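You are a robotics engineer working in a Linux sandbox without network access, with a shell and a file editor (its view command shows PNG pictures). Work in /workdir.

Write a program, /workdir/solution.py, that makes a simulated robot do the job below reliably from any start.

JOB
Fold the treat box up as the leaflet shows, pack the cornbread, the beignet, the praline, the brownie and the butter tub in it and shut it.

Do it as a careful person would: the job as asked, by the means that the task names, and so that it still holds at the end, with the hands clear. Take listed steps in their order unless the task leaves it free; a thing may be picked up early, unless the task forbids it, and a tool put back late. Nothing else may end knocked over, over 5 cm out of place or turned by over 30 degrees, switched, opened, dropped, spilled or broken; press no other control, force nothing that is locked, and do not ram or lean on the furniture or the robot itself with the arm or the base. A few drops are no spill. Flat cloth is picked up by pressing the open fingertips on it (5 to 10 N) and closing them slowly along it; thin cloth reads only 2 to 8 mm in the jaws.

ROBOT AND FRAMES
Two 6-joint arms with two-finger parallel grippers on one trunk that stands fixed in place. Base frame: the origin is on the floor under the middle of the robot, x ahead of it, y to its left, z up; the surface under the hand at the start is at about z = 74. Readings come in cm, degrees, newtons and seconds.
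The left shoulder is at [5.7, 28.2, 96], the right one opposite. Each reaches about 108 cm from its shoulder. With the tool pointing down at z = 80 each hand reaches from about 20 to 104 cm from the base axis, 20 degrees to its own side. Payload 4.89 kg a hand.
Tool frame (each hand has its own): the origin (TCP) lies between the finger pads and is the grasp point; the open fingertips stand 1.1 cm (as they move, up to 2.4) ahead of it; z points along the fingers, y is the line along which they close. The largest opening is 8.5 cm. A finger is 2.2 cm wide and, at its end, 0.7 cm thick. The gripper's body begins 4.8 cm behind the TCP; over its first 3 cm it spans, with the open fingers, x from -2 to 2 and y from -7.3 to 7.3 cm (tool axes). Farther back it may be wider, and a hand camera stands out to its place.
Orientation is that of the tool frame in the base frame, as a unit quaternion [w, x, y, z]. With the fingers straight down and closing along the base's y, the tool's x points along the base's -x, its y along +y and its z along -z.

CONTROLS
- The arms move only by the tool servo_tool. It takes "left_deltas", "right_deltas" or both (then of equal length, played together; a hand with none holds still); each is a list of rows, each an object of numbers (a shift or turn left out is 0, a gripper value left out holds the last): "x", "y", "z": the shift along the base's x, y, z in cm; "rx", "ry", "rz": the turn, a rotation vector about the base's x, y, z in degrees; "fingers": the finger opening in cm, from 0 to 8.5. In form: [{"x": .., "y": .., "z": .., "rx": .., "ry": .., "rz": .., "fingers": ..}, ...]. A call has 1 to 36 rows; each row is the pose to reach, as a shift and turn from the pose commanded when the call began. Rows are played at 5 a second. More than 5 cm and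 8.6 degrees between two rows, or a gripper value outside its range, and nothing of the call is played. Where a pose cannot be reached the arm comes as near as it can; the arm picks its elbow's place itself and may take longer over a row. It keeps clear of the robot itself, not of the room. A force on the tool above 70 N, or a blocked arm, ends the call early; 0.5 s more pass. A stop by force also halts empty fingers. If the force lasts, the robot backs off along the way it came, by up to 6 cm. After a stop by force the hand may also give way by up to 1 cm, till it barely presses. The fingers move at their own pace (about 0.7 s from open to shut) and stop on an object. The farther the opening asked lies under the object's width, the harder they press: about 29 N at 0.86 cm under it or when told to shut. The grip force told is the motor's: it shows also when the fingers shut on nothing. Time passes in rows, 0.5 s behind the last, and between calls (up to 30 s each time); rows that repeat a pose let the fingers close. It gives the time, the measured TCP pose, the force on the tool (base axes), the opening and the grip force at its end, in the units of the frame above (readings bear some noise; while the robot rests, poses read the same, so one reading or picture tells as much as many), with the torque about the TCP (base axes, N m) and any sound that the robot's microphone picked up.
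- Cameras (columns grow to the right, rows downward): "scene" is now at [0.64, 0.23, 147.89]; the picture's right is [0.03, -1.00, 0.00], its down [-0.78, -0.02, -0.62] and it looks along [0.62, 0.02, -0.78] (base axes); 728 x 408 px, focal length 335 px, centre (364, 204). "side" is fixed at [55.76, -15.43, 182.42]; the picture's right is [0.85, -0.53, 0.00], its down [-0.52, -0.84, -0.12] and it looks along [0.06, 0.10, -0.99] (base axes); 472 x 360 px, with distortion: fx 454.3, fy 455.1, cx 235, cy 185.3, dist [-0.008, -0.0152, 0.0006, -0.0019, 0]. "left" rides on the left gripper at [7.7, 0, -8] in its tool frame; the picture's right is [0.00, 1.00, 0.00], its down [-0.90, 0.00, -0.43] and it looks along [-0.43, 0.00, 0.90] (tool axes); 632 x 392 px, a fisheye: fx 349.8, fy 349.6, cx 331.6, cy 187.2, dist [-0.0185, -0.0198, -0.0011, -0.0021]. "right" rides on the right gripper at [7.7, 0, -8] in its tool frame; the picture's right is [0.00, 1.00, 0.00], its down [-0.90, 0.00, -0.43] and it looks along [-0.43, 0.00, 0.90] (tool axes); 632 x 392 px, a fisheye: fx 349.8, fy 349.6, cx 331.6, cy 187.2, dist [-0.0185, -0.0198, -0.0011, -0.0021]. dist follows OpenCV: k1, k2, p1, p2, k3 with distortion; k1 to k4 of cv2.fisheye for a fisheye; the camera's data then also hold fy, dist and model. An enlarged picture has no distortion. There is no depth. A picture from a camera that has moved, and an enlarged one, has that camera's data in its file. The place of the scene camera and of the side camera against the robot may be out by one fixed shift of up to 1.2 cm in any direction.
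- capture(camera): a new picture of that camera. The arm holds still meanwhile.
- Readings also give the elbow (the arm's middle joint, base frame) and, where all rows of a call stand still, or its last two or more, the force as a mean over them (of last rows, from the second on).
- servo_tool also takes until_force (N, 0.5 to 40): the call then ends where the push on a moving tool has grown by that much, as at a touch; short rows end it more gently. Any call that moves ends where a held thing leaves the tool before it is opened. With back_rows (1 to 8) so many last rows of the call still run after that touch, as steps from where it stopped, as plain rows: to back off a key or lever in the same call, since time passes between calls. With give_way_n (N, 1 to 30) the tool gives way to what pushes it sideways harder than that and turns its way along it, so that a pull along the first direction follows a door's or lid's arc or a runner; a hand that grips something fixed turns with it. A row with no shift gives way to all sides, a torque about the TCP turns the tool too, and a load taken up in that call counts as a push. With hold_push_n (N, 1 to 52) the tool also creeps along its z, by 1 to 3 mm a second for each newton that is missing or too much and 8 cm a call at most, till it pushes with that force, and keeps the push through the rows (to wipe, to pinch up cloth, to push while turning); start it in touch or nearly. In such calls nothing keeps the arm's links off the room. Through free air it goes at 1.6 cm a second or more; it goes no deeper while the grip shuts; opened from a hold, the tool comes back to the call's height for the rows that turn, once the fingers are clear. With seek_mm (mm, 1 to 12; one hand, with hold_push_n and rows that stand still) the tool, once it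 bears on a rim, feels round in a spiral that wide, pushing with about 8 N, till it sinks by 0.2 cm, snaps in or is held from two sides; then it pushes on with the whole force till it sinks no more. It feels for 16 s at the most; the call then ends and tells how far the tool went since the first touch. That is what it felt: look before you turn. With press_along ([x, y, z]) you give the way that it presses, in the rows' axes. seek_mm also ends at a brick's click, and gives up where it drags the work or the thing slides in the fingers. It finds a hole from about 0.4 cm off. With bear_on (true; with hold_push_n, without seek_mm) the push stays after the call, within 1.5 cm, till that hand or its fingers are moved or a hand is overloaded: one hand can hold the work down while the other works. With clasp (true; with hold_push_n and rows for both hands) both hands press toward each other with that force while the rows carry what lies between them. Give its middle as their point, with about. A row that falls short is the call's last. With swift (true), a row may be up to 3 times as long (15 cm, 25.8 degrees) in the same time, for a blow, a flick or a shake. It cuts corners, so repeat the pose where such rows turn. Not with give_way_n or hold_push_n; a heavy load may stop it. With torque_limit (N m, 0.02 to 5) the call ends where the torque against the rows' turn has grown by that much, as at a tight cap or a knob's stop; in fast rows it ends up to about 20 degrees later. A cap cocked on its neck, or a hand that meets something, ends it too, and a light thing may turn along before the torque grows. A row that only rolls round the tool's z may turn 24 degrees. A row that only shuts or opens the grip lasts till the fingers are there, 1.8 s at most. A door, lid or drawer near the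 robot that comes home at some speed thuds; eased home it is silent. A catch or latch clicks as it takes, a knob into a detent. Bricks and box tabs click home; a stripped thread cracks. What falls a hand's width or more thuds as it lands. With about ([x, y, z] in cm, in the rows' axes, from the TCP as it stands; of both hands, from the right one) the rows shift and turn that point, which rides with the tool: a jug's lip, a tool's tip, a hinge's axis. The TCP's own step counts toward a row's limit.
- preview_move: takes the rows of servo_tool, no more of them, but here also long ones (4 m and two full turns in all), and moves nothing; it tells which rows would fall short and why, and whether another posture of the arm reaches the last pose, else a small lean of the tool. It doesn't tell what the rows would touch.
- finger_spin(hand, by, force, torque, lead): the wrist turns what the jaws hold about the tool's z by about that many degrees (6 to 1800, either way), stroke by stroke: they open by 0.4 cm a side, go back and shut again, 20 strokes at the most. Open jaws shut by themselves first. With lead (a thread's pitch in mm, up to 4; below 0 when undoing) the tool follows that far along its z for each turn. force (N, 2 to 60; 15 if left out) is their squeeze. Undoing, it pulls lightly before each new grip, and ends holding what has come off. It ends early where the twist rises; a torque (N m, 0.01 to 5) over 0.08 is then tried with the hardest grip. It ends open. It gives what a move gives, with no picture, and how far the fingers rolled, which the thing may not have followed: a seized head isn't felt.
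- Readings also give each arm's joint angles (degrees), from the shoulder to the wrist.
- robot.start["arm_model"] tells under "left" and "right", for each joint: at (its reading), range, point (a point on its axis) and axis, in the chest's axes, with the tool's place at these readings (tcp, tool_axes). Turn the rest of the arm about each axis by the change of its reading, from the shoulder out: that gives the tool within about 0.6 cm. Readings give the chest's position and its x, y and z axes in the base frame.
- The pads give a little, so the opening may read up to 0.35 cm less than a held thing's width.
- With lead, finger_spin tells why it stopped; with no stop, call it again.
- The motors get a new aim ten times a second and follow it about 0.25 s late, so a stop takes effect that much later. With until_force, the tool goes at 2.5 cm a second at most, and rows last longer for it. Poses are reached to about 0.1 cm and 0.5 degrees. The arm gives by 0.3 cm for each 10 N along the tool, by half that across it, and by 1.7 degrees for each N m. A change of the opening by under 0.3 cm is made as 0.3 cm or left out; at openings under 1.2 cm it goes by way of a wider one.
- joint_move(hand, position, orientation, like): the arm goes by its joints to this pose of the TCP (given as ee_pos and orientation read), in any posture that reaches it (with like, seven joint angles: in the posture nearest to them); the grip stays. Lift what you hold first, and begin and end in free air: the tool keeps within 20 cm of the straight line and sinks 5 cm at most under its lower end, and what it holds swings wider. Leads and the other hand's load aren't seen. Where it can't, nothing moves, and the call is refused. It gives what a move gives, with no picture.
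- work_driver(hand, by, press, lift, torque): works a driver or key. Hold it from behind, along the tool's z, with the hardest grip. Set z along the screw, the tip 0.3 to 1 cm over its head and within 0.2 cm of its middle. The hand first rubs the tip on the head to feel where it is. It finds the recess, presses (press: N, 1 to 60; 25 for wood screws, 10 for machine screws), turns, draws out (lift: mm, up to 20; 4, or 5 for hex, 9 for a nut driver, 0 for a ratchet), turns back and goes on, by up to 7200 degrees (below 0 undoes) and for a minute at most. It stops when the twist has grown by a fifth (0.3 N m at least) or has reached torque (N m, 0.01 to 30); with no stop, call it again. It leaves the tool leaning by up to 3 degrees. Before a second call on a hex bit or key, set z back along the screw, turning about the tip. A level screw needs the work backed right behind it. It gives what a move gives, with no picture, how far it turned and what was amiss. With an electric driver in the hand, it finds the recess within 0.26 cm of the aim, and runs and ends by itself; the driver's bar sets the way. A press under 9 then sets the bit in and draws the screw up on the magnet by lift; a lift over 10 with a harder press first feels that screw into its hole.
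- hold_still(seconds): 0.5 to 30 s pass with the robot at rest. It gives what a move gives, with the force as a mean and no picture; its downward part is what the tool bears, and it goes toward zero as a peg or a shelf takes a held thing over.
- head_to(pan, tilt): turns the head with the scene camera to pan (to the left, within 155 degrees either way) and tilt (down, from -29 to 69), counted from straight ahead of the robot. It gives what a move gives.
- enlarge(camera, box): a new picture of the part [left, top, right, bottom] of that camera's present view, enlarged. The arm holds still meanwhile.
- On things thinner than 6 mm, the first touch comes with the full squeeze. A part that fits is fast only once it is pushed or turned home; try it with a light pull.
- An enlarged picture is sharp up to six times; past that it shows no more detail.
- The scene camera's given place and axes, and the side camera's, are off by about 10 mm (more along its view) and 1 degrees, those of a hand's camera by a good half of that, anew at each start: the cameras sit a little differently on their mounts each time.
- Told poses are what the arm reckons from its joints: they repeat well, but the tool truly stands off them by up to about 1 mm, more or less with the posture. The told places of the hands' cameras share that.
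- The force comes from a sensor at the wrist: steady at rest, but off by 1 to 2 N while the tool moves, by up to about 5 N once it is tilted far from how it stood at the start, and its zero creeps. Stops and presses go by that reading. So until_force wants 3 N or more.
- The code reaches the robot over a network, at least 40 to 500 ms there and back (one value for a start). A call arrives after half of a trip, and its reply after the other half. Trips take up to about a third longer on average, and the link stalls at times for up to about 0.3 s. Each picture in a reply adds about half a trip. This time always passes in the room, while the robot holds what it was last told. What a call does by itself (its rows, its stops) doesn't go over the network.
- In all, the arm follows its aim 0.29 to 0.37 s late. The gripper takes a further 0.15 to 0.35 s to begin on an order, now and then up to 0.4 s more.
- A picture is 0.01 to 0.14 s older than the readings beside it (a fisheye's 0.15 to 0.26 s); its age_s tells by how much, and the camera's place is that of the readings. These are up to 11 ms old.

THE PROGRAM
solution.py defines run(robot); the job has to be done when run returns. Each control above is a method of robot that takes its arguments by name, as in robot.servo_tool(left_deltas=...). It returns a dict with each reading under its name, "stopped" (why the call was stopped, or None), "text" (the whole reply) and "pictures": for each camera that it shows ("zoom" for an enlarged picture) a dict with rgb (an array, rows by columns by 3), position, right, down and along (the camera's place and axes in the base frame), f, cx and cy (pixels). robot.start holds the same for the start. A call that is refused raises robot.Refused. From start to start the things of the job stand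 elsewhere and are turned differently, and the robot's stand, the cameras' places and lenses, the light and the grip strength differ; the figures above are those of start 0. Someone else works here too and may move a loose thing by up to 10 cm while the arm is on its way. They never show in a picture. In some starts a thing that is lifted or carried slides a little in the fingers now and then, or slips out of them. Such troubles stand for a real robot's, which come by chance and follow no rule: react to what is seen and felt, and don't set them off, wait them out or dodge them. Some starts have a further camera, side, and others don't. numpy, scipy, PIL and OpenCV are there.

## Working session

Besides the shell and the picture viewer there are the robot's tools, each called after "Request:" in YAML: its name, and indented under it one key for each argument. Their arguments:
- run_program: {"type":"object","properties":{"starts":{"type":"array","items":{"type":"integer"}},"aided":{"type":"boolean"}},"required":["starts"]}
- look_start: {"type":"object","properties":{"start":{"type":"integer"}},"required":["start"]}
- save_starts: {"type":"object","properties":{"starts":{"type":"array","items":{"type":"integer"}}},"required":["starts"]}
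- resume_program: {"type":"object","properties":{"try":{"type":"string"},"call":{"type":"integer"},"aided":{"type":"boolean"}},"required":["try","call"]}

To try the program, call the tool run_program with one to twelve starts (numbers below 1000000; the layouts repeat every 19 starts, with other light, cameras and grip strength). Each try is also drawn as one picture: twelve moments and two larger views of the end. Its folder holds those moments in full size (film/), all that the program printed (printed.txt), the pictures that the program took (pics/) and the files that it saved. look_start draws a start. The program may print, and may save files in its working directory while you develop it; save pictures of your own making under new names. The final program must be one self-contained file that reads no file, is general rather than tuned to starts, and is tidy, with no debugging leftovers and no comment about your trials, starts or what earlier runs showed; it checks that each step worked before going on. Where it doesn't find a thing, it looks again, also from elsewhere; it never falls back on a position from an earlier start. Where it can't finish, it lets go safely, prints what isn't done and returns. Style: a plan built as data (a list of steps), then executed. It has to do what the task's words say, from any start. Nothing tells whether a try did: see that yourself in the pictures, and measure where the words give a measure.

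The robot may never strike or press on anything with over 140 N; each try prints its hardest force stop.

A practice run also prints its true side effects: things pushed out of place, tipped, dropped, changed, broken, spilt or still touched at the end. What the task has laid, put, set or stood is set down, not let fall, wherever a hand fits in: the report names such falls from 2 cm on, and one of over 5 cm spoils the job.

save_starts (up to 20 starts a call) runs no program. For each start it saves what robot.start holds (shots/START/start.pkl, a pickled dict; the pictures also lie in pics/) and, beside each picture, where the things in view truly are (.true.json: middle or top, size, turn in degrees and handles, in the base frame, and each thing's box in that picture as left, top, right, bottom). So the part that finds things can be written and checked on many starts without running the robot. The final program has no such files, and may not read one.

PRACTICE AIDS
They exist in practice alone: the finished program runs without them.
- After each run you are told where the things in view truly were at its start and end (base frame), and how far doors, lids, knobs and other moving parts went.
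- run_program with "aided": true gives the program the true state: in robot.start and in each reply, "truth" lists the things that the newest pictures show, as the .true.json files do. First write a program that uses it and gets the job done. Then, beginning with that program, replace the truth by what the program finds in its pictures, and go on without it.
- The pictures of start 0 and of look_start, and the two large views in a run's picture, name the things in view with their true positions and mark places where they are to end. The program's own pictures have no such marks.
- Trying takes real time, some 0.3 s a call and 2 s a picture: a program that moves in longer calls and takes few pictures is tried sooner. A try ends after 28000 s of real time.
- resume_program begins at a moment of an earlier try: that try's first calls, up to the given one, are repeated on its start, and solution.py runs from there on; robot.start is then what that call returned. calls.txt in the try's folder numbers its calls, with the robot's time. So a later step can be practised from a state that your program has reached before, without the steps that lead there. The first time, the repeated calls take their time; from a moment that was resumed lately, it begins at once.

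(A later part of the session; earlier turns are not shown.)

```bash
cd /workdir; cat src/e_steps.py
```

```text
# ---------------------------------------------------------------- the steps

class Step:
    """A step of the plan: attempt() acts, and review() looks at what came of it and tells whether it is done."""

    name = ""

    def attempt(self, job):
        raise NotImplementedError

    def review(self, job):
        raise NotImplementedError


class Survey(Step):
    name = "find the table, the cutting board and the blank"

    def __init__(self):
        self.glances, self.found = [None, (-20, 55), (20, 55)], False

    def attempt(self, job):
        glance = self.glances.pop(0)
        if glance:
            job.arms.play(rows_through({hand: [pose, raised(pose, 5)] for hand, pose in job.arms.told.items()}))
            job.robot.head_to(pan=glance[0], tilt=glance[1])
        scene = job.picture("scene")
        job.room = Room(find_table(scene))
        job.box = find_box(scene, job.room.table, {})
        pictures = []
        for hand, ends in (("right", (-20, 10)), ("left", (10, -20))):
            for y, turn, distances in ((ends[0], 0, (31, 25)), (ends[1], 0, (31, 25)), (-6, 80, (36, 30)), (ends[0], -80, (22, 26))):
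                pictures += job.look(**{hand: views(hand, job.box.out((0, y, 0)), turn, distances)})
        first = pictures[0]
        box, _ = search([(first, first.card * 1.0 - first.blue)], card_faces({}), job.box, 8, range(-8, 9, 2))
        box = refine(first, first.border(first.warm, first.card, first.blue), card_faces({}), box)
        outline = Outline(pictures + [scene], job.room.table, box, {})
        job.box = outline.calibrate(box)
        job.room = Room(fit_table(pictures + [scene], job.room.table, job.box))
        job.board = find_board(scene, job.room.table)
        self.found = outline.match(job.box, {}) > 0.7

    def review(self, job):
        return self.found


def pressing(job, spots, shapes=(), handicap=0.0):
    """Ways to press two fingertips on the flat card at one of these spots, clear of the card that stands or will."""
    ways, card = [], KDTree(job.card({}, *shapes))
    for spot, toward, (lean, flip) in product(spots, range(0, 360, 30), ((12, 0), (25, 0), (25, 180), (38, 180))):
        def at(frame, point=(*spot, CARD + 1.1 * sin(lean)), R=tool(toward + flip, toward, lean)):
            return frame.tip(point, R, 2.4)
        balls = hand_balls(at(job.box))
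        room = (card.query(balls[:, :3])[0] - balls[:, 3]).min()
        if room > 0.55:
            ways.append(Way(at, [raised(at(job.box), 7), at(job.box)], handicap + max(1.3 - room, 0)))
    return ways


def gripping_front_wall(*frames):
    ways = []
    for lean, camera in product((0, 15, -15), (0, 180)):
        def at(frame, z=2.6, w=2.6, R=tool(camera, 180, lean)):
            return frame.tip((0, 7.22, z), R, w)
        ways.append(Way(at, [at(frame, z) for frame in frames for z in (9.6, 2.6)], abs(lean) / 40))
    return ways


class Slide(Step):
    """Slides the box to a place beside the cutting board where both arms have room for the folds that follow."""

    def __init__(self, name, folds):
        self.name, self.folds, self.goal, self.slides = name, folds, None, 0

    def places(self, job):
        """Places where the box is on the table and clear of the board, the leaflet and the wall; the likeliest first."""
        table, corners = job.room.table, np.vstack(card_faces(job.angles))
        edge = min(table.into(job.board.out(BOARD[0]))[:, 1].min(), -18.5)
        choices = product(np.arange(11, 22, 1.5), range(-40, 41, 10), (4, 9))
        for depth, yaw, spare in sorted(choices, key=lambda c: 3 * abs(c[0] - 17.5) + abs(c[1]) + 3 * c[2]):
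            inward, along, _ = Frame((depth, 0, 0), yaw).out(corners).T
            if inward.max() < 38 and inward[:4].min() > 1:
                yield moved(table, (depth, edge - along.max() - spare, yaw))

    def best_place(self, job):
        trial, trials = copy(job), []
        for fold in self.folds:
            trials.append((fold, trial.angles))
            trial.angles = {**trial.angles, **fold.outcome}
        best, best_room = job.box, -20.0
        for tried, trial.box in enumerate(self.places(job)):
            room = ENOUGH
            for index, (fold, trial.angles) in enumerate(trials):
                room = min(room, fold.stance(trial).room)
                if room <= best_room:
                    trials.insert(0, trials.pop(index))
                    break
            else:
                best, best_room = trial.box, room
            if best_room > 1.3 - 0.008 * tried:
                break
        return best

    def is_there(self, job):
        off = max(np.linalg.norm(job.box.origin - self.goal.origin) / 1.2, abs(wrap(job.box.yaw - self.goal.yaw)) / 3.5)
        return off < max(1, self.slides - 1)

    def attempt(self, job):
        self.goal = self.goal or self.best_place(job)
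        if not self.is_there(job):
            self.slides += 1
            (self.carry_by_wall if job.angles.get("wall top", 0) > 60 else self.drag)(job)

    def drag(self, job):
        """Both hands press on the card, far apart, so that it turns with them."""
        arms, front = job.arms, [(0, 10), (0, 4)] if job.angles.get("front wall", 0) < 10 else [(0, 0)]
        ends = [[way._replace(poses=way.poses + [way.at(self.goal)]) for way in pressing(job, spots)]
                for spots in ([(0, -20), (0, -15)], front)]
        stance = job.best_stance(*ends)
        if stance.room < -0.5:
            raise NoWay("no room for both hands")
        ways = {stance.hand: stance.work, OTHER[stance.hand]: stance.hold}
        job.travel(**{hand: way.poses[0] for hand, way in ways.items()})
        job.confirm_box()
        for hand, way in ways.items():
            job.touch_down(hand, way.poses[1])
        push = dict(hold_push_n=10, press_along=[0, 0, -1])
        arms.play({hand: [arms.told[hand]] * 3 for hand in HANDS}, **push)
        change = vec(*job.box.into(self.goal.origin)[:2], wrap(self.goal.yaw - job.box.yaw))
        paths = {hand: [raised(way.at(moved(job.box, f * change)), (arms.told[hand].p - way.poses[1].p)[2])
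                        for f in np.linspace(0, 1, 5)] for hand, way in ways.items()}
        arms.play(rows_through(paths, step=0.8, turn=2.5), **push)
        job.box = self.goal
        job.lift_hands(HANDS)

    def carry_by_wall(self, job):
        hand, way = job.best_hand(gripping_front_wall(job.box, self.goal))
        job.travel_alone(hand, way.poses)
        job.confirm_box()
        job.arms.move(hand, [way.at(job.box), way.at(job.box, w=0.0)], step=2, dwell=4)
        job.arms.move(hand, [way.at(self.goal, w=0.0)], step=1.2, turn=3, dwell=1)
        job.box = self.goal
        job.arms.move(hand, [way.at(job.box)], dwell=4)
        job.arms.move(hand, [way.at(job.box, 9.6)], step=2)

    def review(self, job):
        job.inspect()
        return bool(self.goal) and self.is_there(job)


def pressing_front_wall(job, point=(0, 8.0, 5.45), lean=25):
    poses = [job.box.tip(point, tool(camera, 90, lean), 2.4) for camera in (90, -90)]
    return [Way(None, [raised(pose, 7), pose], 0) for pose in poses]


class Fold(Step):
    """A step in which one hand holds the box down and the other works on it.

    The outcome gives the angles at which creases are due to rest after it, and accepted their bounds.
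    """

    outcome, accepted, shunned = {}, {}, ()

    def stance(self, job):
        def doubt(way):
            return sum(np.linalg.norm(job.box.into(way.poses[1].p) - point) < 0.3 for point in self.shunned)
        return job.best_stance(self.works(job), [way._replace(handicap=way.handicap + 2 * doubt(way)) for way in self.holds(job)])

    def attempt(self, job):
        stance = self.stance(job)
        if stance.room < 0.2:
            carry_out(job, Slide("make room", [self]))
            stance = self.stance(job)
        if stance.room < -0.5:
            raise NoWay("no room for both hands")
        job.travel(**{stance.hand: stance.work.poses[0], OTHER[stance.hand]: stance.hold.poses[0]})
        if job.hold_down(OTHER[stance.hand], stance.hold.poses[1]) > 0.5:
            self.shunned += (job.box.into(stance.hold.poses[1].p),)
            raise Trouble("the holding hand rests on something")
        job.confirm_box()
        self.work(job, stance.hand, stance.work.at)
        job.angles.update(self.outcome)

    def review(self, job):
        job.inspect(list(self.outcome))
        return all(least <= job.angles[name] <= most for name, (least, most) in self.accepted.items())


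class EdgeLift(Fold):
    """A fold that begins by lifting a flat panel with the friction of shut fingers on its free edge.

    The poses are functions of (outward, height), counted from the panel's crease.
    The lifted panel resists with at least so many newtons.
    """

    panel, length, resists = "", 0.0, 1.3

    def edge_pushes(self, job, offsets):
        """The fingers lean in over the card, so that their leading edge is the lowest; they straighten up as they go."""
        out = vec(*PANELS[self.panel].out, 0)
        inward = heading(-out)
        for offset, flip, last in product(offsets, (0, 180), (5, -8)):
            def at(outward, height, done=0.0, offset=offset, flip=flip, last=last):
                point = vec(*PANELS[self.panel].hinge, height) + offset * np.cross(Z, out) + outward * out
                return job.box.tip(point, tool(inward + flip, inward, 13 + (last - 13) * done), 0.0, (-1.1 if flip else 1.1, 0, 0))
            yield at, 0.3 * (last < 0)

    def feel_table(self, arms, hand, at):
        """Lowers the fingers outside the edge; returns the height at which they graze the table, and the idle force."""
        outside = self.length + 0.7
        arms.move(hand, [at(outside, 2), at(outside, 0.6)], dwell=2)
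        idle = arms.force(hand)
        for height in (0.05, -0.1, -0.25, -0.4):
            arms.move(hand, [at(outside, height)], step=0.15, dwell=3)
            push = (arms.force(hand) - idle)[2]
            if push > 2:
                return height + 0.03 * (push - 0.8), idle
        return -0.3, idle

    def bear_on_edge(self, arms, hand, at, height, idle, force):
        """Creeps up to the edge till the fingers bear on it with this force; returns how far out they are then."""
        edge = self.length
        arms.move(hand, [at(edge + 0.6, height), at(edge, height)], step=0.3, dwell=2)
        while edge > self.length - 1.2:
            felt = arms.force(hand) - idle
            push = felt @ (at(1, 0).p - at(0, 0).p) - 0.4 * max(felt[2], 0)
            if push > force:
                return edge
            edge -= np.clip((force + 1.5 - push) * 0.04, 0.08, 0.3)
            arms.move(hand, [at(edge, height)], dwell=2)
        return None

    def pry(self, arms, hand, at, height, idle, force):
        """Lifts the edge so far that the panel stays ajar, and tells whether the fingers kept hold of it."""
        length, edge = self.length, self.bear_on_edge(arms, hand, at, height, idle, force)
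        if edge is None:
            raise Trouble("the card's edge is not where it was seen")
        rises = vec(0.05, 0.1, 0.17, 0.27, 0.4, 0.58, 0.79, 1) * 1.15 * np.sqrt(length)
        arms.move(hand, [at(edge - 0.06 - length + np.sqrt(length ** 2 - rise ** 2), height + rise) for rise in rises], dwell=2)
        held = np.linalg.norm(arms.force(hand) - idle) > 1.3
        arms.move(hand, [at(length + 0.6, up) for up in (0.8 * rises[-1], 0.9, height + 0.2)])
        return held

    def lift(self, arms, hand, at, path, ajar):
        """Pries the panel up unless it is ajar, then leads its edge along a path from where it lay."""
        length = self.length
        if ajar:
            return arms.move(hand, [at(length + 0.7, 0.6)] + [at(length - 0.3 + out, up - 0.4) for out, up in path])
        for force in (6.5, 8, 9.5, 9.5):
            height, idle = self.feel_table(arms, hand, at)
            if self.pry(arms, hand, at, height, idle, force):
                edge = self.bear_on_edge(arms, hand, at, height + 0.2, idle, 6) or length - 0.3
                arms.move(hand, [at(edge + out, up - 0.4) for out, up in path], dwell=2)
                if np.linalg.norm(arms.force(hand) - idle) > self.resists:
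                    return
                arms.move(hand, [raised(arms.told[hand], 1), at(length + 0.7, 4)])
        raise Trouble("the card's edge slips off the fingers")


class Crease(EdgeLift):
    """Lifts a flat panel and pushes it over well past where it is to stay, since it springs back."""

    def __init__(self, panel, length, final, accepted, offsets, spots):
        self.name = f"fold up the {panel}"
        self.panel, self.length, self.final, self.offsets, self.spots = panel, length, final, offsets, spots
        self.outcome = {panel: 0.57 * final, **{name: -20 for name in PANELS if "ear" in name and PANELS[name].parent == panel}}
        self.accepted = {panel: accepted}

    def over(self, at, angles):
        radius = 0.76 * self.length
        return [at(radius * cos(a) + 0.09 * sin(a), 0.1 + radius * sin(a) - 0.09 * cos(a), min(1, (a - 55) / 70)) for a in angles]

    def works(self, job):
        return [Way(at, [at(self.length + 0.8, 8), at(self.length + 0.8, 0), *self.over(at, (90, self.final))], handicap)
                for at, handicap in self.edge_pushes(job, self.offsets)]

    def holds(self, job):
        return pressing(job, self.spots, [{self.panel: angle} for angle in (100, 125, self.final)])

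    def work(self, job, hand, at):
        arms, length, final = job.arms, self.length, self.final
        arc = [(length * (cos(a) - 1), length * sin(a)) for a in (10, 16, 23, 31, 39, 47, 55)]
        self.lift(arms, hand, at, arc, job.angles.get(self.panel, 0) > 18)
        arms.move(hand, self.over(at, [*np.arange(72, final - 18, 12), *np.linspace(final - 14, final, 5)]), dwell=2)
        arms.wait(5)
        arms.move(hand, self.over(at, (0.79 * final, 0.58 * final)) + [at(length * cos(0.56 * final) + 0.7, length + 2.5, 0.6)])


def fold_side(side):
    inward = -2 if side == "far" else 2
    return Crease(f"{side} side", WALL, 162, (78, 125), (-4.5, 4.5, 0), [(inward, -4), (inward, 4)])


def fold_wing(side):
    inward = -2 if side == "far" else 2
    return Crease(f"{side} wing", 4.8, 170, (88, 125), (0, -2, 2), [(inward, y) for y in (-17, -20, -23)])


def fold_flap():
    return Crease("flap", 4.6, 108, (48, 80), (0, -4, 4), [(0, y) for y in (-15, -17, -19)])


class FoldEar(Fold):
    """Takes an ear loosely between the fingers, holds it nearly flat against its side and sets the side upright."""

    def __init__(self, side, end):
        self.panel = panel = f"{side} {end} ear"
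        self.name = f"fold in the {panel}"
        self.sx, self.sy = (1 if side == "far" else -1), (1 if end == "front" else -1)
        self.outcome, self.accepted = {panel: 88, f"{side} side": 90}, {panel: (55, 125), f"{side} side": (75, 110)}
        self.sweep = [{panel: angle} for angle in (-30, 20, 60, 100, 130)]

    def first(self, job):
        return job.angles[self.panel] if job.angles[self.panel] > 5 else -10

    def works(self, job):
        """The fingers rise as they go, which keeps the ear's lower edge from dragging."""
        ways = []
        for flip, lean in product((0, 180), (0, 6)):
            def at(angle, up=0.0, w=0.7 + 0.045 * lean, flip=flip, lean=lean):
                ear = vec(-self.sx * sin(angle), self.sy * cos(angle), 0)
                return job.box.tip(vec(8.6 * self.sx, 7.23 * self.sy, np.interp(angle, (5, 80), (1.9, 3.4)) + up) + 4.7 * ear,
                                   tool(heading(ear) + flip, heading(-self.sx * X), lean), w)
            poses = [at(self.first(job), 7, 5), at(self.first(job), 0, 5), *map(at, range(10, 161, 25)), self.beside(job, at, 11.3, 4.2)]
            ways.append(Way(at, poses, lean / 12))
        return ways

    def beside(self, job, at, x, z):
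        return job.box.tip((self.sx * x, 5.5 * self.sy, z), job.box.R.T @ at(88).R, 0.7)

    def holds(self, job):
        sx, sy = self.sx, self.sy
        choices = {0.0: [(0, -3 * sy), (-3 * sx, -2 * sy), (-4 * sx, 0)], 0.2: [(0, -11 * sy), (-5 * sx, 11 * sy)],
                   0.4: [(-4 * sx, 16 * sy)]}
        return [way for handicap, spots in choices.items() for way in pressing(job, spots, self.sweep, handicap)]

    def work(self, job, hand, at):
        arms, first = job.arms, self.first(job)
        arms.move(hand, [at(first, 3, 5), at(first, 0, 5), at(first)], dwell=4)
        arms.move(hand, [at(a) for a in np.arange(160, first, -7.5)[::-1]], dwell=2)
        arms.wait(6)
        arms.move(hand, [at(a) for a in np.linspace(152.5, 90, 9)] + [at(90, 2), at(90, 4.5)], dwell=1)
        arms.move(hand, [self.beside(job, at, 11.3, z) for z in (7.5, 4.2)], dwell=1)
        arms.move(hand, [self.beside(job, at, 9.62, 4.2)], step=0.5, dwell=2)
        arms.move(hand, [self.beside(job, at, 10.6, z) for z in (4.4, 9)])


def pressing_base(job):
    return pressing(job, [(0, -4), (0, -3), (0, -2)])


class RaiseFront(EdgeLift):
    """Lifts the front strip by its end and pushes it up, so that it stays standing."""

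    name, panel, length, resists = "fold up the front wall", "inner wall", 5.22, 0.0
    outcome, accepted = {"front wall": 48, "wall top": 14, "inner wall": 12}, {"front wall": (30, 100)}

    @staticmethod
    def curl_point(wall, curl, along):
        """(y, z) of the point of the inner wall's outer face that lies so far from its crease."""
        top = min(0.78 * curl, 90)
        return folded("inner wall", (0, 13.35 + along, 0), {"front wall": wall, "wall top": top, "inner wall": curl - top})[1:]

    def pushes(self, at):
        return [at(*self.curl_point(wall, curl, 4.1) - (13.35, 0), (wall - 40) / 40) for wall, curl in ((48, 62), (62, 60), (75, 58))]

    def works(self, job):
        return [Way(at, [at(6, 8), at(6, 0), *self.pushes(at)], handicap) for at, handicap in self.edge_pushes(job, (0,))]

    def holds(self, job):
        return pressing_base(job)

    def work(self, job, hand, at):
        path = [self.curl_point(wall, curl, 5.22) - (18.57, 0.2)
                for wall, curl in ((0, 12), (2, 17), (5, 23), (10, 30), (15, 39), (21, 47), (28, 54), (36, 60))]
        self.lift(job.arms, hand, at, path, job.angles.get("front wall", 0) > 8)
        job.arms.move(hand, self.pushes(at), step=1, dwell=5)
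        job.arms.move(hand, [at(2.5, 8.5, 0.8), at(4, 13, 0.8)])


class TuckFront(Fold):
    """Rolls the inner wall over the ears with one finger, pinches it against the front wall and draws it down."""

    name = "roll the inner wall over the ears"
    outcome, accepted = {"front wall": 90, "wall top": 90, "inner wall": 90}, {"front wall": (80, 100)}
    # (y of the inner finger, height, opening)
    PUSH = [(18, 7, 4.6), (13.5, 7.6, 4.6), (10, 8.4, 4.6), (7, 8.6, 4.6)]
    ROLL = [(5.2, 7.8, 4.6), (4.3, 6.6, 4.5), (4, 5.6, 4.3), (4, 4.8, 3.9), (4.1, 3.3, 3.6)]
    PINCH = [(4.5, 2.2, 3.15), (5.0, 1.6, 2.6), (5.5, 1.6, 2.1), (6.0, 1.7, 1.6), (6.5, 1.85, 1.1), (7.22, 2.0, 0)]

    def __init__(self):
        self.pinched = False

    def works(self, job):
        ways = []
        for camera, aside in product((0, 180), (0, -10, 10)):
            def at(y, z, w, camera=camera, aside=aside):
                return job.box.tip((0, y + w / 2, z), tool(camera, 0, aside), w)
            ways.append(Way(at, [at(18, 14, 4.6)] + [at(*p) for p in self.PUSH[::3] + self.ROLL[2:3] + self.PINCH[-1:]], abs(aside) / 40))
        return ways

    def holds(self, job):
        return pressing_base(job)

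    def work(self, job, hand, at):
        arms = job.arms
        arms.move(hand, [at(*p) for p in self.PUSH], step=1.5)
        arms.move(hand, [at(*p) for p in self.ROLL], step=0.4)
        for p in self.PINCH:
            arms.move(hand, [at(*p)], step=0.4, dwell=2)
            if arms.force(hand)[2] > 15:
                break
        arms.move(hand, [arms.told[hand]], dwell=5)
        self.pinched = arms.pose(hand).w < 1.0
        if self.pinched:
            arms.move(hand, [at(7.22, 1.2, 0)], step=0.3, dwell=1)
            arms.move(hand, [at(6.42, 1.2, 1.6)], dwell=4)
        arms.move(hand, [at(5.9, 2, 2.6)], dwell=4)
        arms.move(hand, [at(5.9, 9, 2.6)], step=2)

    def review(self, job):
        return super().review(job) and self.pinched


class LockFront(Step):
    """Presses on the front wall till the inner wall's two tabs have clicked into their slots."""

    name = "press the tabs home"

    def __init__(self):
        self.pressed = False

    def draw_down(self, job):
        """Draws the inner wall down and outward by friction, which brings the tabs over their slots."""
        hand, way = job.best_hand(gripping_front_wall(job.box))
        job.travel_alone(hand, way.poses)
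        for _ in range(2):
            job.arms.move(hand, [way.at(job.box, 2.4, w) for w in (2.6, 0.0)], step=2, dwell=4)
            job.arms.move(hand, [way.at(job.box, 1.5, 0.0)], step=0.3, dwell=1)
            job.arms.move(hand, [way.at(job.box, 1.5, 1.6)], dwell=4)
        job.arms.move(hand, [way.at(job.box, 9.6)], step=2)

    def attempt(self, job):
        if self.pressed:
            self.draw_down(job)
        for x in (0, 4.7, -4.7) if self.pressed else (0,):
            if job.arms.clicks < 2:
                hand, way = job.best_hand(pressing_front_wall(job, (x, 7.2, 5.65), 8))
                job.travel_alone(hand, way.poses)
                job.hold_down(hand, way.poses[1], 12)
                for force in (16, 20, 25):
                    if job.arms.clicks < 2:
                        job.arms.move(hand, [job.arms.told[hand]], dwell=5, hold_push_n=force, press_along=[0, 0, -1])
                job.let_go()
        self.pressed = True

    def review(self, job):
        job.inspect()
        return job.arms.clicks >= 2


class LiftLid(Fold):
    """Takes the lid by its upright flap and bends it up, so that it stays off the table."""

    name = "lift the lid off the table"
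    outcome = {"back wall": 12, "lid": 15}
    # (back wall, lid, flap)
    SHAPES = [(0, 0, 64), (1, 8, 65), (3, 16, 66), (7, 23, 67), (14, 28, 68), (26, 31, 68)]

    def works(self, job):
        ways = []
        for camera in (0, 180):
            def at(wall, lid, flap, w=0.0, along=1.8, camera=camera):
                point = folded("flap", (0, -27.07 - along, CARD / 2), {"back wall": wall, "lid": lid, "flap": flap})
                return job.box.tip(point, tool(camera, 90, wall + lid + flap - 90), w)
            ways.append(Way(at, [at(*self.lies(job), 3.5, 9)] + [at(*shape) for shape in self.SHAPES[::2] + self.SHAPES[-1:]], 0))
        return ways

    @staticmethod
    def lies(job):
        return job.angles.get("back wall", 0), job.angles.get("lid", 0), 64

    def holds(self, job):
        return pressing_front_wall(job)

    def work(self, job, hand, at):
        arms, first = job.arms, self.lies(job)
        arms.move(hand, [at(*first, 3.5), at(*first)], step=2, dwell=5)
        arms.move(hand, [at(*shape) for shape in self.SHAPES if sum(shape) > sum(first) + 4], step=1.5, dwell=10)
        arms.move(hand, [at(12, 17, 64), at(12, 17, 64, 3.5)], step=2, dwell=4)
        arms.move(hand, [at(12, 17, 64, 3.5, 9)], step=2)

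    def review(self, job):
        return super().review(job) and folded("lid", (0, -27.07, 0), job.angles)[2] > 2.8


class RaiseLid(Fold):
    """Pushes the lid on from behind with shut fingers till the back wall stands."""

    name = "fold up the back wall"
    outcome, accepted = {"back wall": 45, "lid": 25}, {"back wall": (28, 100)}
    # (back wall, lid, how far from the lid's end the fingers touch it)
    PATH = [(15, 17, 4.5), (28, 18, 4), (42, 19, 3.5), (58, 20, 3), (74, 21, 3), (90, 27, 3), (90, 38, 3), (90, 48, 3)]

    def works(self, job):
        ways = []
        for camera, lean in product((-90, 0, 180), (30, 20)):
            def at(wall, lid, inside=3.0, off=0.0, camera=camera, lean=lean):
                corner = folded("lid", (0, -27.07, 0), {"back wall": wall, "lid": lid})
                slope = max(wall + lid, 90 - lean)
                point = corner + inside * vec(0, cos(slope), -sin(slope)) - off * vec(0, sin(slope), cos(slope))
                return job.box.tip(point, tool(camera, -90, lean), 0.0, tool(camera).T @ Y * (1.1, 0.7, 0))
            ways.append(Way(at, [at(8, 12, -8, 4), at(8, 12, 3.6, 1.5)] + [at(*p) for p in self.PATH[1::2]], (30 - lean) / 30))
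        return ways

    def holds(self, job):
        return pressing_front_wall(job)

    def work(self, job, hand, at):
        arms = job.arms
        arms.move(hand, [at(8, 12, 3.6, 1.5)], step=2)
        arms.move(hand, [at(*p) for p in self.PATH], step=1.5, dwell=1)
        arms.wait(5)
        arms.move(hand, [at(88, 32), at(65, 28), at(45, 22), at(35, 18, 3, 1), at(35, 18, -6, 2)], step=2)


class ShutLid(Fold):
    """One open hand pushes the lid over and backs the box; the other bends the flap in and presses the lid home."""

    name = "shut the lid"
    outcome = {"back wall": 88, "lid": 91, "flap": 88, "far wing": 92, "near wing": 92}
    accepted = {"back wall": (80, 100), "flap": (70, 125), "far wing": (70, 125), "near wing": (70, 125)}
    # (back wall, lid) and (lid, flap)
    OVER = [(35, 22, 5), (45, 26), (60, 28), (75, 30), (90, 33), (90, 42), (90, 50)]
    TUCK = [(62, 66), (63, 78), (64, 90), (66, 102), (71, 105), (76, 105)]

    @staticmethod
    def on_flap(job, lid, flap, off=0.0):
        point = folded("flap", (0, -27.07 - 2.9, -off), {"back wall": 90, "lid": lid, "flap": flap})
        return job.box.tip(point, tool(90, 90, 15), 0.0, (-1.1, 0, 0))

    @staticmethod
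    def on_lid(job, lid, off=0.0):
        point = folded("lid", (0, -12.87 - 11.5, -off), {"back wall": 90, "lid": lid})
        return job.box.tip(point, tool(90, 90, 15), 0.0, (1.1 if lid > 75 else 0, 0, 0))

    def works(self, job):
        ways = []
        for camera in (0, 180):
            def at(wall, lid, back=0.0, camera=camera):
                point = folded("lid", (0, -12.87 - 7.7, 0), {"back wall": wall, "lid": lid}) - back * Y
                return job.box.tip(point, tool(camera, -90, 38), 8.5, tool(camera).T @ Y * 4.25)
            ways.append(Way(at, [raised(at(35, 22, 7), 12)] + [at(*shape) for shape in self.OVER[::2] + [(90, 58)]], 0))
        return ways

    def holds(self, job):
        way = pressing_front_wall(job)[0]
        return [way._replace(poses=way.poses + [self.on_flap(job, 58, 60, 2), self.on_lid(job, 74, 2), self.on_lid(job, 90)])]

    def work(self, job, hand, at):
        arms, helper = job.arms, OTHER[hand]
        arms.move(hand, [at(*shape) for shape in self.OVER], step=2, dwell=1)
        job.holder = None
        arms.move(helper, [raised(arms.told[helper], 1.5), self.on_flap(job, 70, 40, 3)], step=1.5, dwell=2)
        arms.take_as_told(helper)
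        arms.move(hand, [at(90, 58, -0.3)], step=0.6, dwell=1)
        arms.move(helper, [self.on_flap(job, 58, 60, 2), self.on_flap(job, 58, 62)], step=1.5)
        for shape in self.TUCK:
            arms.move(helper, [self.on_flap(job, *shape)], step=0.4, dwell=1)
        clear = [self.on_flap(job, 76, 105, 1.5), raised(self.on_flap(job, 76, 105, 2), 5), self.on_lid(job, 74, 2)]
        arms.move(helper, clear, step=1.5, dwell=1)
        arms.move(helper, [self.on_lid(job, lid) for lid in (76, 83, 90.5)], step=0.5, dwell=1)
        arms.wait(4)
        arms.move(helper, [self.on_lid(job, 90, off) for off in (2, 12)])
        arms.move(hand, [at(90, 58, 2), raised(at(90, 58, 4), 10)])

    def review(self, job):
        return super().review(job) and job.angles["back wall"] + job.angles["lid"] > 173
```

```bash
cd /workdir; cat src/f_pack.py src/g_plan.py src/d_job.py
```

```text
Grasp = namedtuple("Grasp", "score hand turn lean opening slot_turn")


class Pack(Step):
    """Lifts a food with a light grip and sets it down in its slot in the box."""

    GRIP_HEIGHT, HOVER, CARRY = 0.75, 2.6, 7.0

    def __init__(self, item):
        self.name, self.item, self.food = f"pack the {item}", item, FOODS[item]
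        self.grips = 0

    def find(self, job):
        """Looks for the foods that are not yet packed: on the cutting board first, then on either side of it."""
        table, names = job.room.table, [name for name in FOODS if name not in job.packed]

        def allowed(points):
            x, y, _ = np.moveaxis(job.box.into(points), -1, 0)
            return (np.abs(table.into(points)[..., 0] - 11) < 11.5) & ((np.abs(x) > 10) | (np.abs(y + 5) > 14))

        job.foods = {}
        for along, turn in ((0, 0), (-10, 45), (10, -45)):
            point = job.board.origin + table.R @ vec(0, along, 0)
            picture, = job.look(left=views("left", point, turn, (28, 24)))
            for name, lump in find_foods(picture, names, job.board, allowed).items():
                job.foods[name], _ = fit_food(picture, FOODS[name], self.resting(job, lump), 1)
            if self.item in job.foods:
                return
        raise Trouble(f"the {self.item} is not in view")

    @staticmethod
    def resting(job, point, yaw=0.0):
        """The frame of a food at this point, on the cutting board or else on the table."""
        on_board = (np.abs(job.board.into(point)[:2]) < BOARD[0][:, :2].max(0)).all()
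        return Frame((*point[:2], TABLE_HEIGHT + BOARD_HEIGHT * on_board), yaw)

    def at_food(self, job, grasp, up=0.0, w=None):
        w = grasp.opening if w is None else w
        return job.foods[self.item].tip((0, 0, self.GRIP_HEIGHT + up), tool(grasp.turn, grasp.turn, grasp.lean), w)

    def at_slot(self, job, grasp, up=0.0, w=None):
        w = self.food.width if w is None else w
        return job.box.tip((*self.food.slot[:2], CARD + self.GRIP_HEIGHT + up), tool(grasp.slot_turn, grasp.slot_turn, grasp.lean), w)

    def grasps(self, job):
        """The grasps that leave room for the fingers between the foods and for the arm, the best first."""
        place, food, card = job.foods[self.item], self.food, job.card()
        others = np.vstack([job.box.out(along_outline([(*corner, 0) for corner in PANELS["base"].outline], 0.5))] +
                           [frame.out(along_outline(food_faces(FOODS[name])[3], 0.5))
                            for name, frame in {**job.foods, **job.packed}.items() if name != self.item])
        grasps = []
        for turn, lean in product(range(0, 360, 90 if food.squareness > 2 else 15), (0, 12, -12, 22, -22)):
            across, along, _ = moved(place, (0, 0, turn)).into(others).T
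            beside = np.abs(across - 1.2 * sin(lean)) < 1.5 + 1.2 * abs(sin(lean))
            spare = np.min(np.abs(along[beside]), initial=9) - food.width / 2 - 0.85
            for hand, slot_turn in product(HANDS, (food.slot[2] + 90, food.slot[2] - 90)):
                grasp = Grasp(0, hand, turn, lean, food.width + np.clip(spare, 0.7, 1.8), slot_turn)
                poses = [at(job, grasp, up) for up in (0, self.CARRY) for at in (self.at_food, self.at_slot)]
                room, balls = job.room_for(hand, poses)
                if balls is not None:
                    room = min(room, *(gap(arm_balls(hand, pose)[:HAND_BALLS], card) + 1.0 for pose in poses[:2]))
                    swing = abs(arm_joints(hand, poses[0])[0][5] - arm_joints(hand, poses[1])[0][5])
                    grasps.append(grasp._replace(score=min(room, 1.2, 2 * spare - 0.8) - abs(lean) / 60 - swing / 900))
        return sorted((grasp for grasp in grasps if grasp.score > -1), key=lambda grasp: -grasp.score)

    def come_over(self, job):
        """Takes a hand over the food for the best grasp that has a clear way on to the slot; returns both."""
        for grasp in self.grasps(job)[:6]:
            hand, other = grasp.hand, OTHER[grasp.hand]
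            ends = [at(job, grasp, self.CARRY, self.food.width) for at in (self.at_food, self.at_slot)]
            aside = job.clear_pose(other, parked(other), ends)
            try:
                way = job.route({hand: ends[0], other: aside}, {hand: ends[1]})[hand]
            except NoWay:
                continue
            job.travel(**{hand: self.at_food(job, grasp, self.CARRY), other: aside})
            return grasp, way
        raise NoWay(f"no room to take the {self.item}")

    def hover(self, job):
        """Brings a hand just over the food, following it if it has been moved; returns the grasp and the way on."""
        for _ in range(4):
            if self.item not in job.foods:
                self.find(job)
            (grasp, way), thought = self.come_over(job), job.foods[self.item]
            job.arms.move(grasp.hand, [self.at_food(job, grasp, self.HOVER)], step=2, dwell=3)
            if (np.abs(job.box.into(thought.origin)[:2]) < (8.6, 7.46)).all():
                return grasp, way
            place, seen = fit_food(job.picture(grasp.hand), self.food, thought, 1.5)
            turn = wrap(place.yaw - thought.yaw, 90) if self.food.squareness > 2 else 0
            if seen > 0.5 and np.linalg.norm(place.origin - thought.origin) < 0.6 and abs(turn) < 12:
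                job.foods[self.item] = Frame(place.origin, thought.yaw + turn)
                return grasp, way
            job.arms.move(grasp.hand, [self.at_food(job, grasp, self.CARRY)])
            job.foods = {}
        raise Trouble(f"the {self.item} does not lie where it was seen")

    def grip(self, job, grasp):
        """Closes the fingers a little further each time, till they hold without denting; returns their opening."""
        arms, hand, (widest, narrowest, squeeze) = job.arms, grasp.hand, self.food.grip
        self.grips += 1
        for w in np.linspace(widest, narrowest, 5) - 0.06 * (self.grips - 1):
            arms.move(hand, [self.at_food(job, grasp, 0, w + 0.5)], dwell=3)
            arms.move(hand, [self.at_food(job, grasp, 0, w)], dwell=4)
            force = np.mean([reply[hand + "_finger_force"] for reply in (arms.reply, arms.wait(0.5))])
            if force > squeeze:
                break
        if force < 0.6:
            arms.move(hand, [self.at_food(job, grasp)], dwell=3)
            raise Trouble(f"the fingers do not feel the {self.item}")
        return w

    def attempt(self, job):
        arms, (grasp, way) = job.arms, self.hover(job)
        hand = grasp.hand
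        try:
            arms.move(hand, [self.at_food(job, grasp, self.HOVER)], dwell=1)
            if arms.lower(hand, self.at_food(job, grasp), 0.3, 3.5):
                raise Trouble(f"the fingers came down on something by the {self.item}")
            w = self.grip(job, grasp)
            arms.carrying = True
            arms.move(hand, [self.at_food(job, grasp, up, w) for up in (0.5, 1.2)], dwell=4)
            if arms.reply[hand + "_finger_force"] < 0.4:
                raise Trouble(f"the {self.item} slips out of the fingers")
            arms.move(hand, [self.at_food(job, grasp, self.CARRY, w)], step=2)
            arms.move(hand, [pose._replace(w=w) for pose in way])
            arms.move(hand, [self.at_slot(job, grasp, 3, w)], step=1.5, dwell=1)
            arms.lower(hand, self.at_slot(job, grasp, 0, w), 0.3, 4)
        finally:
            arms.carrying = False
            del job.foods[self.item]
        up = (arms.told[hand].p - self.at_slot(job, grasp, 0, w).p)[2]
        arms.move(hand, [self.at_slot(job, grasp, up, self.food.width + 0.6)], dwell=4)
        arms.move(hand, [self.at_slot(job, grasp, self.CARRY, self.food.width + 0.6)], step=1.5)

    def review(self, job):
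        """A food that lies in the box but off its slot is taken up again, where that can be done."""
        picture, = job.look(left=views("left", job.box.out(2 * Y), 0, (30, 26)))
        place = find_in_box(picture, self.food, job.box, job.packed.values())
        if place is None:
            return False
        job.foods[self.item] = place
        askew = abs(wrap(place.yaw - job.box.yaw, 90)) if self.food.squareness > 4 else 0
        astray = np.linalg.norm(job.box.into(place.origin)[:2] - self.food.slot[:2])
        if (astray > 1.2 or askew > 17) and self.grips < ATTEMPTS - 1 and self.grasps(job):
            return False
        job.packed[self.item] = job.foods.pop(self.item)
        return True


# ---------------------------------------------------------------- the plan

ATTEMPTS = 4


def make_plan():
    tray = [fold_side("far"), fold_side("near"),
            *(FoldEar(side, end) for end in ("back", "front") for side in ("near", "far")),
            RaiseFront(), TuckFront()]
    lid = [fold_wing("far"), fold_wing("near"), fold_flap(), LiftLid(), RaiseLid()]
    shut = ShutLid()
    return [Survey(), Slide("slide the blank to where both hands reach it", tray), *tray, LockFront(),
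            Slide("slide the tray up to the cutting board", lid + [shut]), *lid, *map(Pack, FOODS), shut]


def survives(job, action):
    """What an action returns; where it runs into trouble, the hands back off and None is returned."""
    try:
        return action(job)
    except (Trouble, job.robot.Refused) as trouble:
        print(f"  {trouble}")
    try:
        job.back_off()
    except (Trouble, job.robot.Refused) as trouble:
        print(f"  the hands could not back off: {trouble}")
    return None


def carry_out(job, step):
    for _ in range(ATTEMPTS):
        survives(job, step.attempt)
        if survives(job, step.review):
            return True
    return False


def run(robot):
    job, plan = Job(robot), make_plan()
    for index, step in enumerate(plan):
        print(step.name)
        if not carry_out(job, step):
            survives(job, Job.back_off)
            print("Not done: " + "; ".join(left.name for left in plan[index:]))
            return
    print("The box is folded, packed and shut.")


# ---------------------------------------------------------------- choosing and reaching poses

# A way for a hand to do its part: `at` gives its poses, `poses` are samples of them, the first one in free air.
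Way = namedtuple("Way", "at poses handicap")
Stance = namedtuple("Stance", "room hand work hold")
ENOUGH = 2.0


def parked(hand):
    side = 1 if hand == "left" else -1
    return [Pose(vec(x, y * side, 108), DOWN, 8.5) for x, y in ((42, 34), (42, 48), (36, 60), (28, 40), (48, 20))]


def views(hand, point, turn=0, distances=(31, 25), slants=(0, 15, 30, 42)):
    """Poses from which a hand's camera looks at a point, the best first."""
    shoulder = heading(vec(6, 42 if hand == "left" else -42, 0) - point)
    poses = []
    for aside, slant, distance in product((0, 30, -30, 60, -60), slants, distances):
        camera = shoulder + turn + aside
        R = tool(camera, camera, slant - 15)
        eye = point + distance * vec(sin(slant) * cos(camera), sin(slant) * sin(camera), cos(slant))
        poses.append(Pose(eye - R @ vec(7.7, 0, -8), R, 8.5))
    return poses


class Job:
    """The robot at work, with what it knows of the room, the box and the foods."""

    def __init__(self, robot):
        self.robot, self.arms = robot, Arms(robot)
        self.cameras = {"scene": Camera(1.5, 1), "left": Camera(0.6, 0.6), "right": Camera(0.6, 0.6)}
        self.room = self.board = self.box = self.holder = None
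        self.angles, self.angles_seen, self.foods, self.packed = {}, {}, {}, {}

    def card(self, *shapes):
        """Points on the standing card as it is, and as it is with some creases at other angles."""
        return self.box.out(np.vstack([card_points({**self.angles, **shape}) for shape in shapes or [{}]]))

    def room_for(self, hand, poses):
        """The room that an arm has through some poses, and the balls that it fills."""
        balls = [arm_balls(hand, pose) for pose in poses]
        room = min(map(self.room.clearance, balls))
        if room < -10:
            return -20.0, None
        joints = np.array([arm_joints(hand, pose)[0] for pose in poses])
        if np.ptp(joints[:, 5]) > 250:
            return -20.0, None
        return min(room, 0.5 + np.abs(joints[:, None] - JOINT_LIMITS).min() / 3), np.vstack(balls)

    def best_hand(self, ways):
        """The hand, and the way for it, that leave the most room."""
        def score(choice):
            return min(self.room_for(choice[0], choice[1].poses)[0], 2 * ENOUGH) - choice[1].handicap

        choice = max(product(HANDS, ways), key=score)
        if score(choice) < -1:
            raise NoWay("no hand reaches the box")
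        return choice

    def best_stance(self, works, holds):
        """The working hand and the ways of both hands that leave the most room."""
        best, best_score = Stance(-20.0, None, None, None), -20.0
        for hand in HANDS:
            holders = []
            for hold in holds:
                room, balls = self.room_for(OTHER[hand], hold.poses)
                if balls is not None:
                    holders.append((min(room, ENOUGH), hold, balls))
            holders.sort(key=lambda holder: holder[1].handicap - holder[0])
            for work in works:
                room, balls = self.room_for(hand, work.poses)
                for hold_room, hold, hold_balls in holders:
                    crossed = (work.poses[1].p - hold.poses[1].p)[1] * (1 if hand == "right" else -1)
                    handicap = work.handicap + hold.handicap + max(crossed, 0) / 15
                    if min(room, hold_room) - handicap > best_score:
                        least = min(room, hold_room, gap(balls, hold_balls))
                        if least - handicap > best_score:
                            best, best_score = Stance(least, hand, work, hold), least - handicap
        return best

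    def clear_pose(self, hand, poses, others):
        """The first of the poses that is well clear of all, also of the other hand at some poses; else the clearest."""
        card = self.card()
        other = [arm_balls(OTHER[hand], pose) for pose in others]

        def room(pose):
            balls = arm_balls(hand, pose)
            if balls is None:
                return -20.0
            return min(3.5, self.room.clearance(balls), gap(balls, card), *(gap(balls, b) for b in other if b is not None))
        return max(poses, key=room)

    def route_room(self, starts, rows, card, needed=-10.0):
        """The least room along rows of poses, a hand with none staying at its start."""
        balls = {hand: arm_balls(hand, starts[hand]) for hand in HANDS}
        least = np.inf
        for poses in zip(*rows.values()):
            for hand, pose in zip(rows, poses):
                balls[hand] = arm_balls(hand, pose)
                least = min(least, self.room.clearance(balls[hand]))
                if least < needed:
                    return least
                least = min(least, gap(balls[hand][:HAND_BALLS], card))
            if all(b is not None for b in balls.values()):
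                least = min(least, gap(*balls.values()))
        return least

    def route(self, starts, goals):
        """Rows that take one or both hands to poses in free air by a way that is clear."""
        card = self.card()

        def ways(hand):
            a, b = starts[hand], goals[hand]
            outward = vec(0, 12 if hand == "left" else -12, 0)
            yield [a, b, b, b]
            for lift, shift in ((5, 0), (5, 1), (14, 0), (14, 1), (24, 0), (24, 1.7)):
                top = min(max(a.p[2], b.p[2]) + lift, 118)
                yield [a, *(end._replace(p=vec(*end.p[:2], top) + shift * outward) for end in (a, b)), b]
            yield [a, raised(a, 6), parked(hand)[0]._replace(w=a.w), raised(b, 6), b]

        def schedules(paths):
            yield paths
            for first in HANDS if len(paths) == 2 else ():
                early, late = paths[first], paths[OTHER[first]]
                yield {first: early[:-1] + early[-2:-1] * (len(late) - 2) + early[-1:],
                       OTHER[first]: late[:1] * (len(early) - 2) + late}

        def detours():
            dice = np.random.default_rng(0)
            for _ in range(300):
                paths = {}
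                for hand, b in goals.items():
                    a = starts[hand]
                    vias = [end._replace(p=vec(*(end.p[:2] + dice.normal(0, 14, 2)), dice.uniform(92, 120))) for end in (a, b)]
                    paths[hand] = [a, raised(a, dice.uniform(0, 8)), *vias, raised(b, dice.uniform(0, 8)), b]
                yield from schedules(paths)

        def length(paths):
            return sum(np.linalg.norm(b.p - a.p) * (1 + 0.1 * len(path)) for path in paths.values() for a, b in zip(path, path[1:]))

        at_ends = min(self.route_room(starts, {hand: [poses[hand]] for hand in goals}, card) for poses in (starts, goals))
        needed = np.clip(at_ends - 0.3, -1.5, 1.0)
        choices = [dict(zip(goals, paths)) for paths in product(*map(ways, goals))]
        for paths in chain(sorted((paths for choice in choices for paths in schedules(choice)), key=length), detours()):
            rows = rows_through(paths)
            if self.route_room(starts, rows, card, needed) >= needed:
                return rows
        raise NoWay("no clear way for the arms")

    def travel(self, **goals):
        self.arms.play(self.route(self.arms.told, goals))

    def travel_alone(self, hand, poses):
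        """Takes a hand to the first of some poses, and the other hand out of the way of all of them."""
        other = OTHER[hand]
        self.travel(**{hand: poses[0], other: self.clear_pose(other, parked(other), poses)})

    def touch_down(self, hand, pose):
        """Lowers a hand till it touches the card, which is due at this pose."""
        if self.arms.lower(hand, raised(pose, 1), 0.5, 5):
            raise Trouble("something stands in the hand's way")
        if not self.arms.move(hand, [raised(pose, -0.7)], step=0.3, until_force=4):
            raise Trouble("the hand found nothing to press on")

    def hold_down(self, hand, pose, force=20):
        self.holder = hand
        self.touch_down(hand, pose)
        self.arms.move(hand, [self.arms.told[hand]], dwell=3, hold_push_n=force, press_along=[0, 0, -1], bear_on=True)
        return self.arms.pose(hand).p[2] - pose.p[2]

    def let_go(self):
        """Lifts the holding hand off the card."""
        hand, self.holder = self.holder, None
        if hand:
            self.lift_hands([hand])

    def lift_hands(self, hands):
        self.arms.play({hand: [raised(self.arms.told[hand], up) for up in (1, 2, 4, 6, 8, 8)] for hand in hands})
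        for hand in hands:
            self.arms.take_as_told(hand)

    def back_off(self):
        """Opens any grip and takes the hands off the work, the holding one last, or else both together."""
        arms = self.arms
        low = [hand for hand in HANDS if arms.pose(hand).p[2] < TABLE_HEIGHT + 20]
        try:
            for hand in low:
                pose = arms.told[hand]
                if hand != self.holder:
                    if arms.pose(hand).w > 0.15 and arms.reply[hand + "_finger_force"] > 1:
                        pose = pose._replace(w=min(arms.pose(hand).w + 1.5, 8.5))
                        arms.move(hand, [pose], dwell=3)
                    arms.move(hand, [pose._replace(p=pose.p - 8 * pose.R[:, 2])], step=2, dwell=1)
                    arms.take_as_told(hand)
            self.let_go()
        except Trouble:
            self.holder = None
            self.lift_hands(low)

    # ------------------------------------------------------------ looking

    def picture(self, camera):
        return Picture(self.robot.capture(camera=camera)["pictures"][camera], self.cameras[camera])

    def look(self, **choices):
        """Pictures of the named hands, each from the first of its poses that is clear; another hand is parked."""
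        goals = {}
        for hand in [*choices, *(hand for hand in HANDS if hand not in choices)]:
            goals[hand] = self.clear_pose(hand, choices.get(hand, []) + parked(hand), list(goals.values()))
        self.travel(**goals)
        self.arms.wait(0.5)
        return [self.picture(hand) for hand in choices]

    def inspect(self, unsure=()):
        """Looks at the box with both hands for its place and angles. If it is gone, the head camera looks for it."""
        self.let_go()
        fits = []
        for lost in (False, True):
            if lost:
                self.look()
                self.box, unsure = find_box(self.picture("scene"), self.room.table, self.angles), [*self.angles, *unsure]
            pictures = self.look(left=views("left", self.box.out((0, 10, 0))), right=views("right", self.box.out((0, -14, 0))))
            for thought in (self.angles, self.angles_seen):
                outline = Outline(pictures, self.room.table, self.box, thought)
                box, angles = outline.fit(self.box, thought, unsure)
                fits.append((outline.match(box, angles), box, angles))
                match, box, angles = max(fits, key=lambda fit: fit[0])
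                if match > (0.7 if lost else 0.85):
                    self.box, self.angles, self.angles_seen = box, angles, dict(angles)
                    return
        raise Trouble("the box is not seen clearly")

    def confirm_box(self):
        """Makes sure that the box has not been moved while the hands came."""
        outline = Outline([self.picture(hand) for hand in HANDS], self.room.table, self.box, self.angles)
        if outline.match(self.box, self.angles, 0.6) < 0.5 and np.sum(np.abs(outline.misfit(self.box, self.angles)) < 4) > 60:
            raise Trouble("the box has moved")
```

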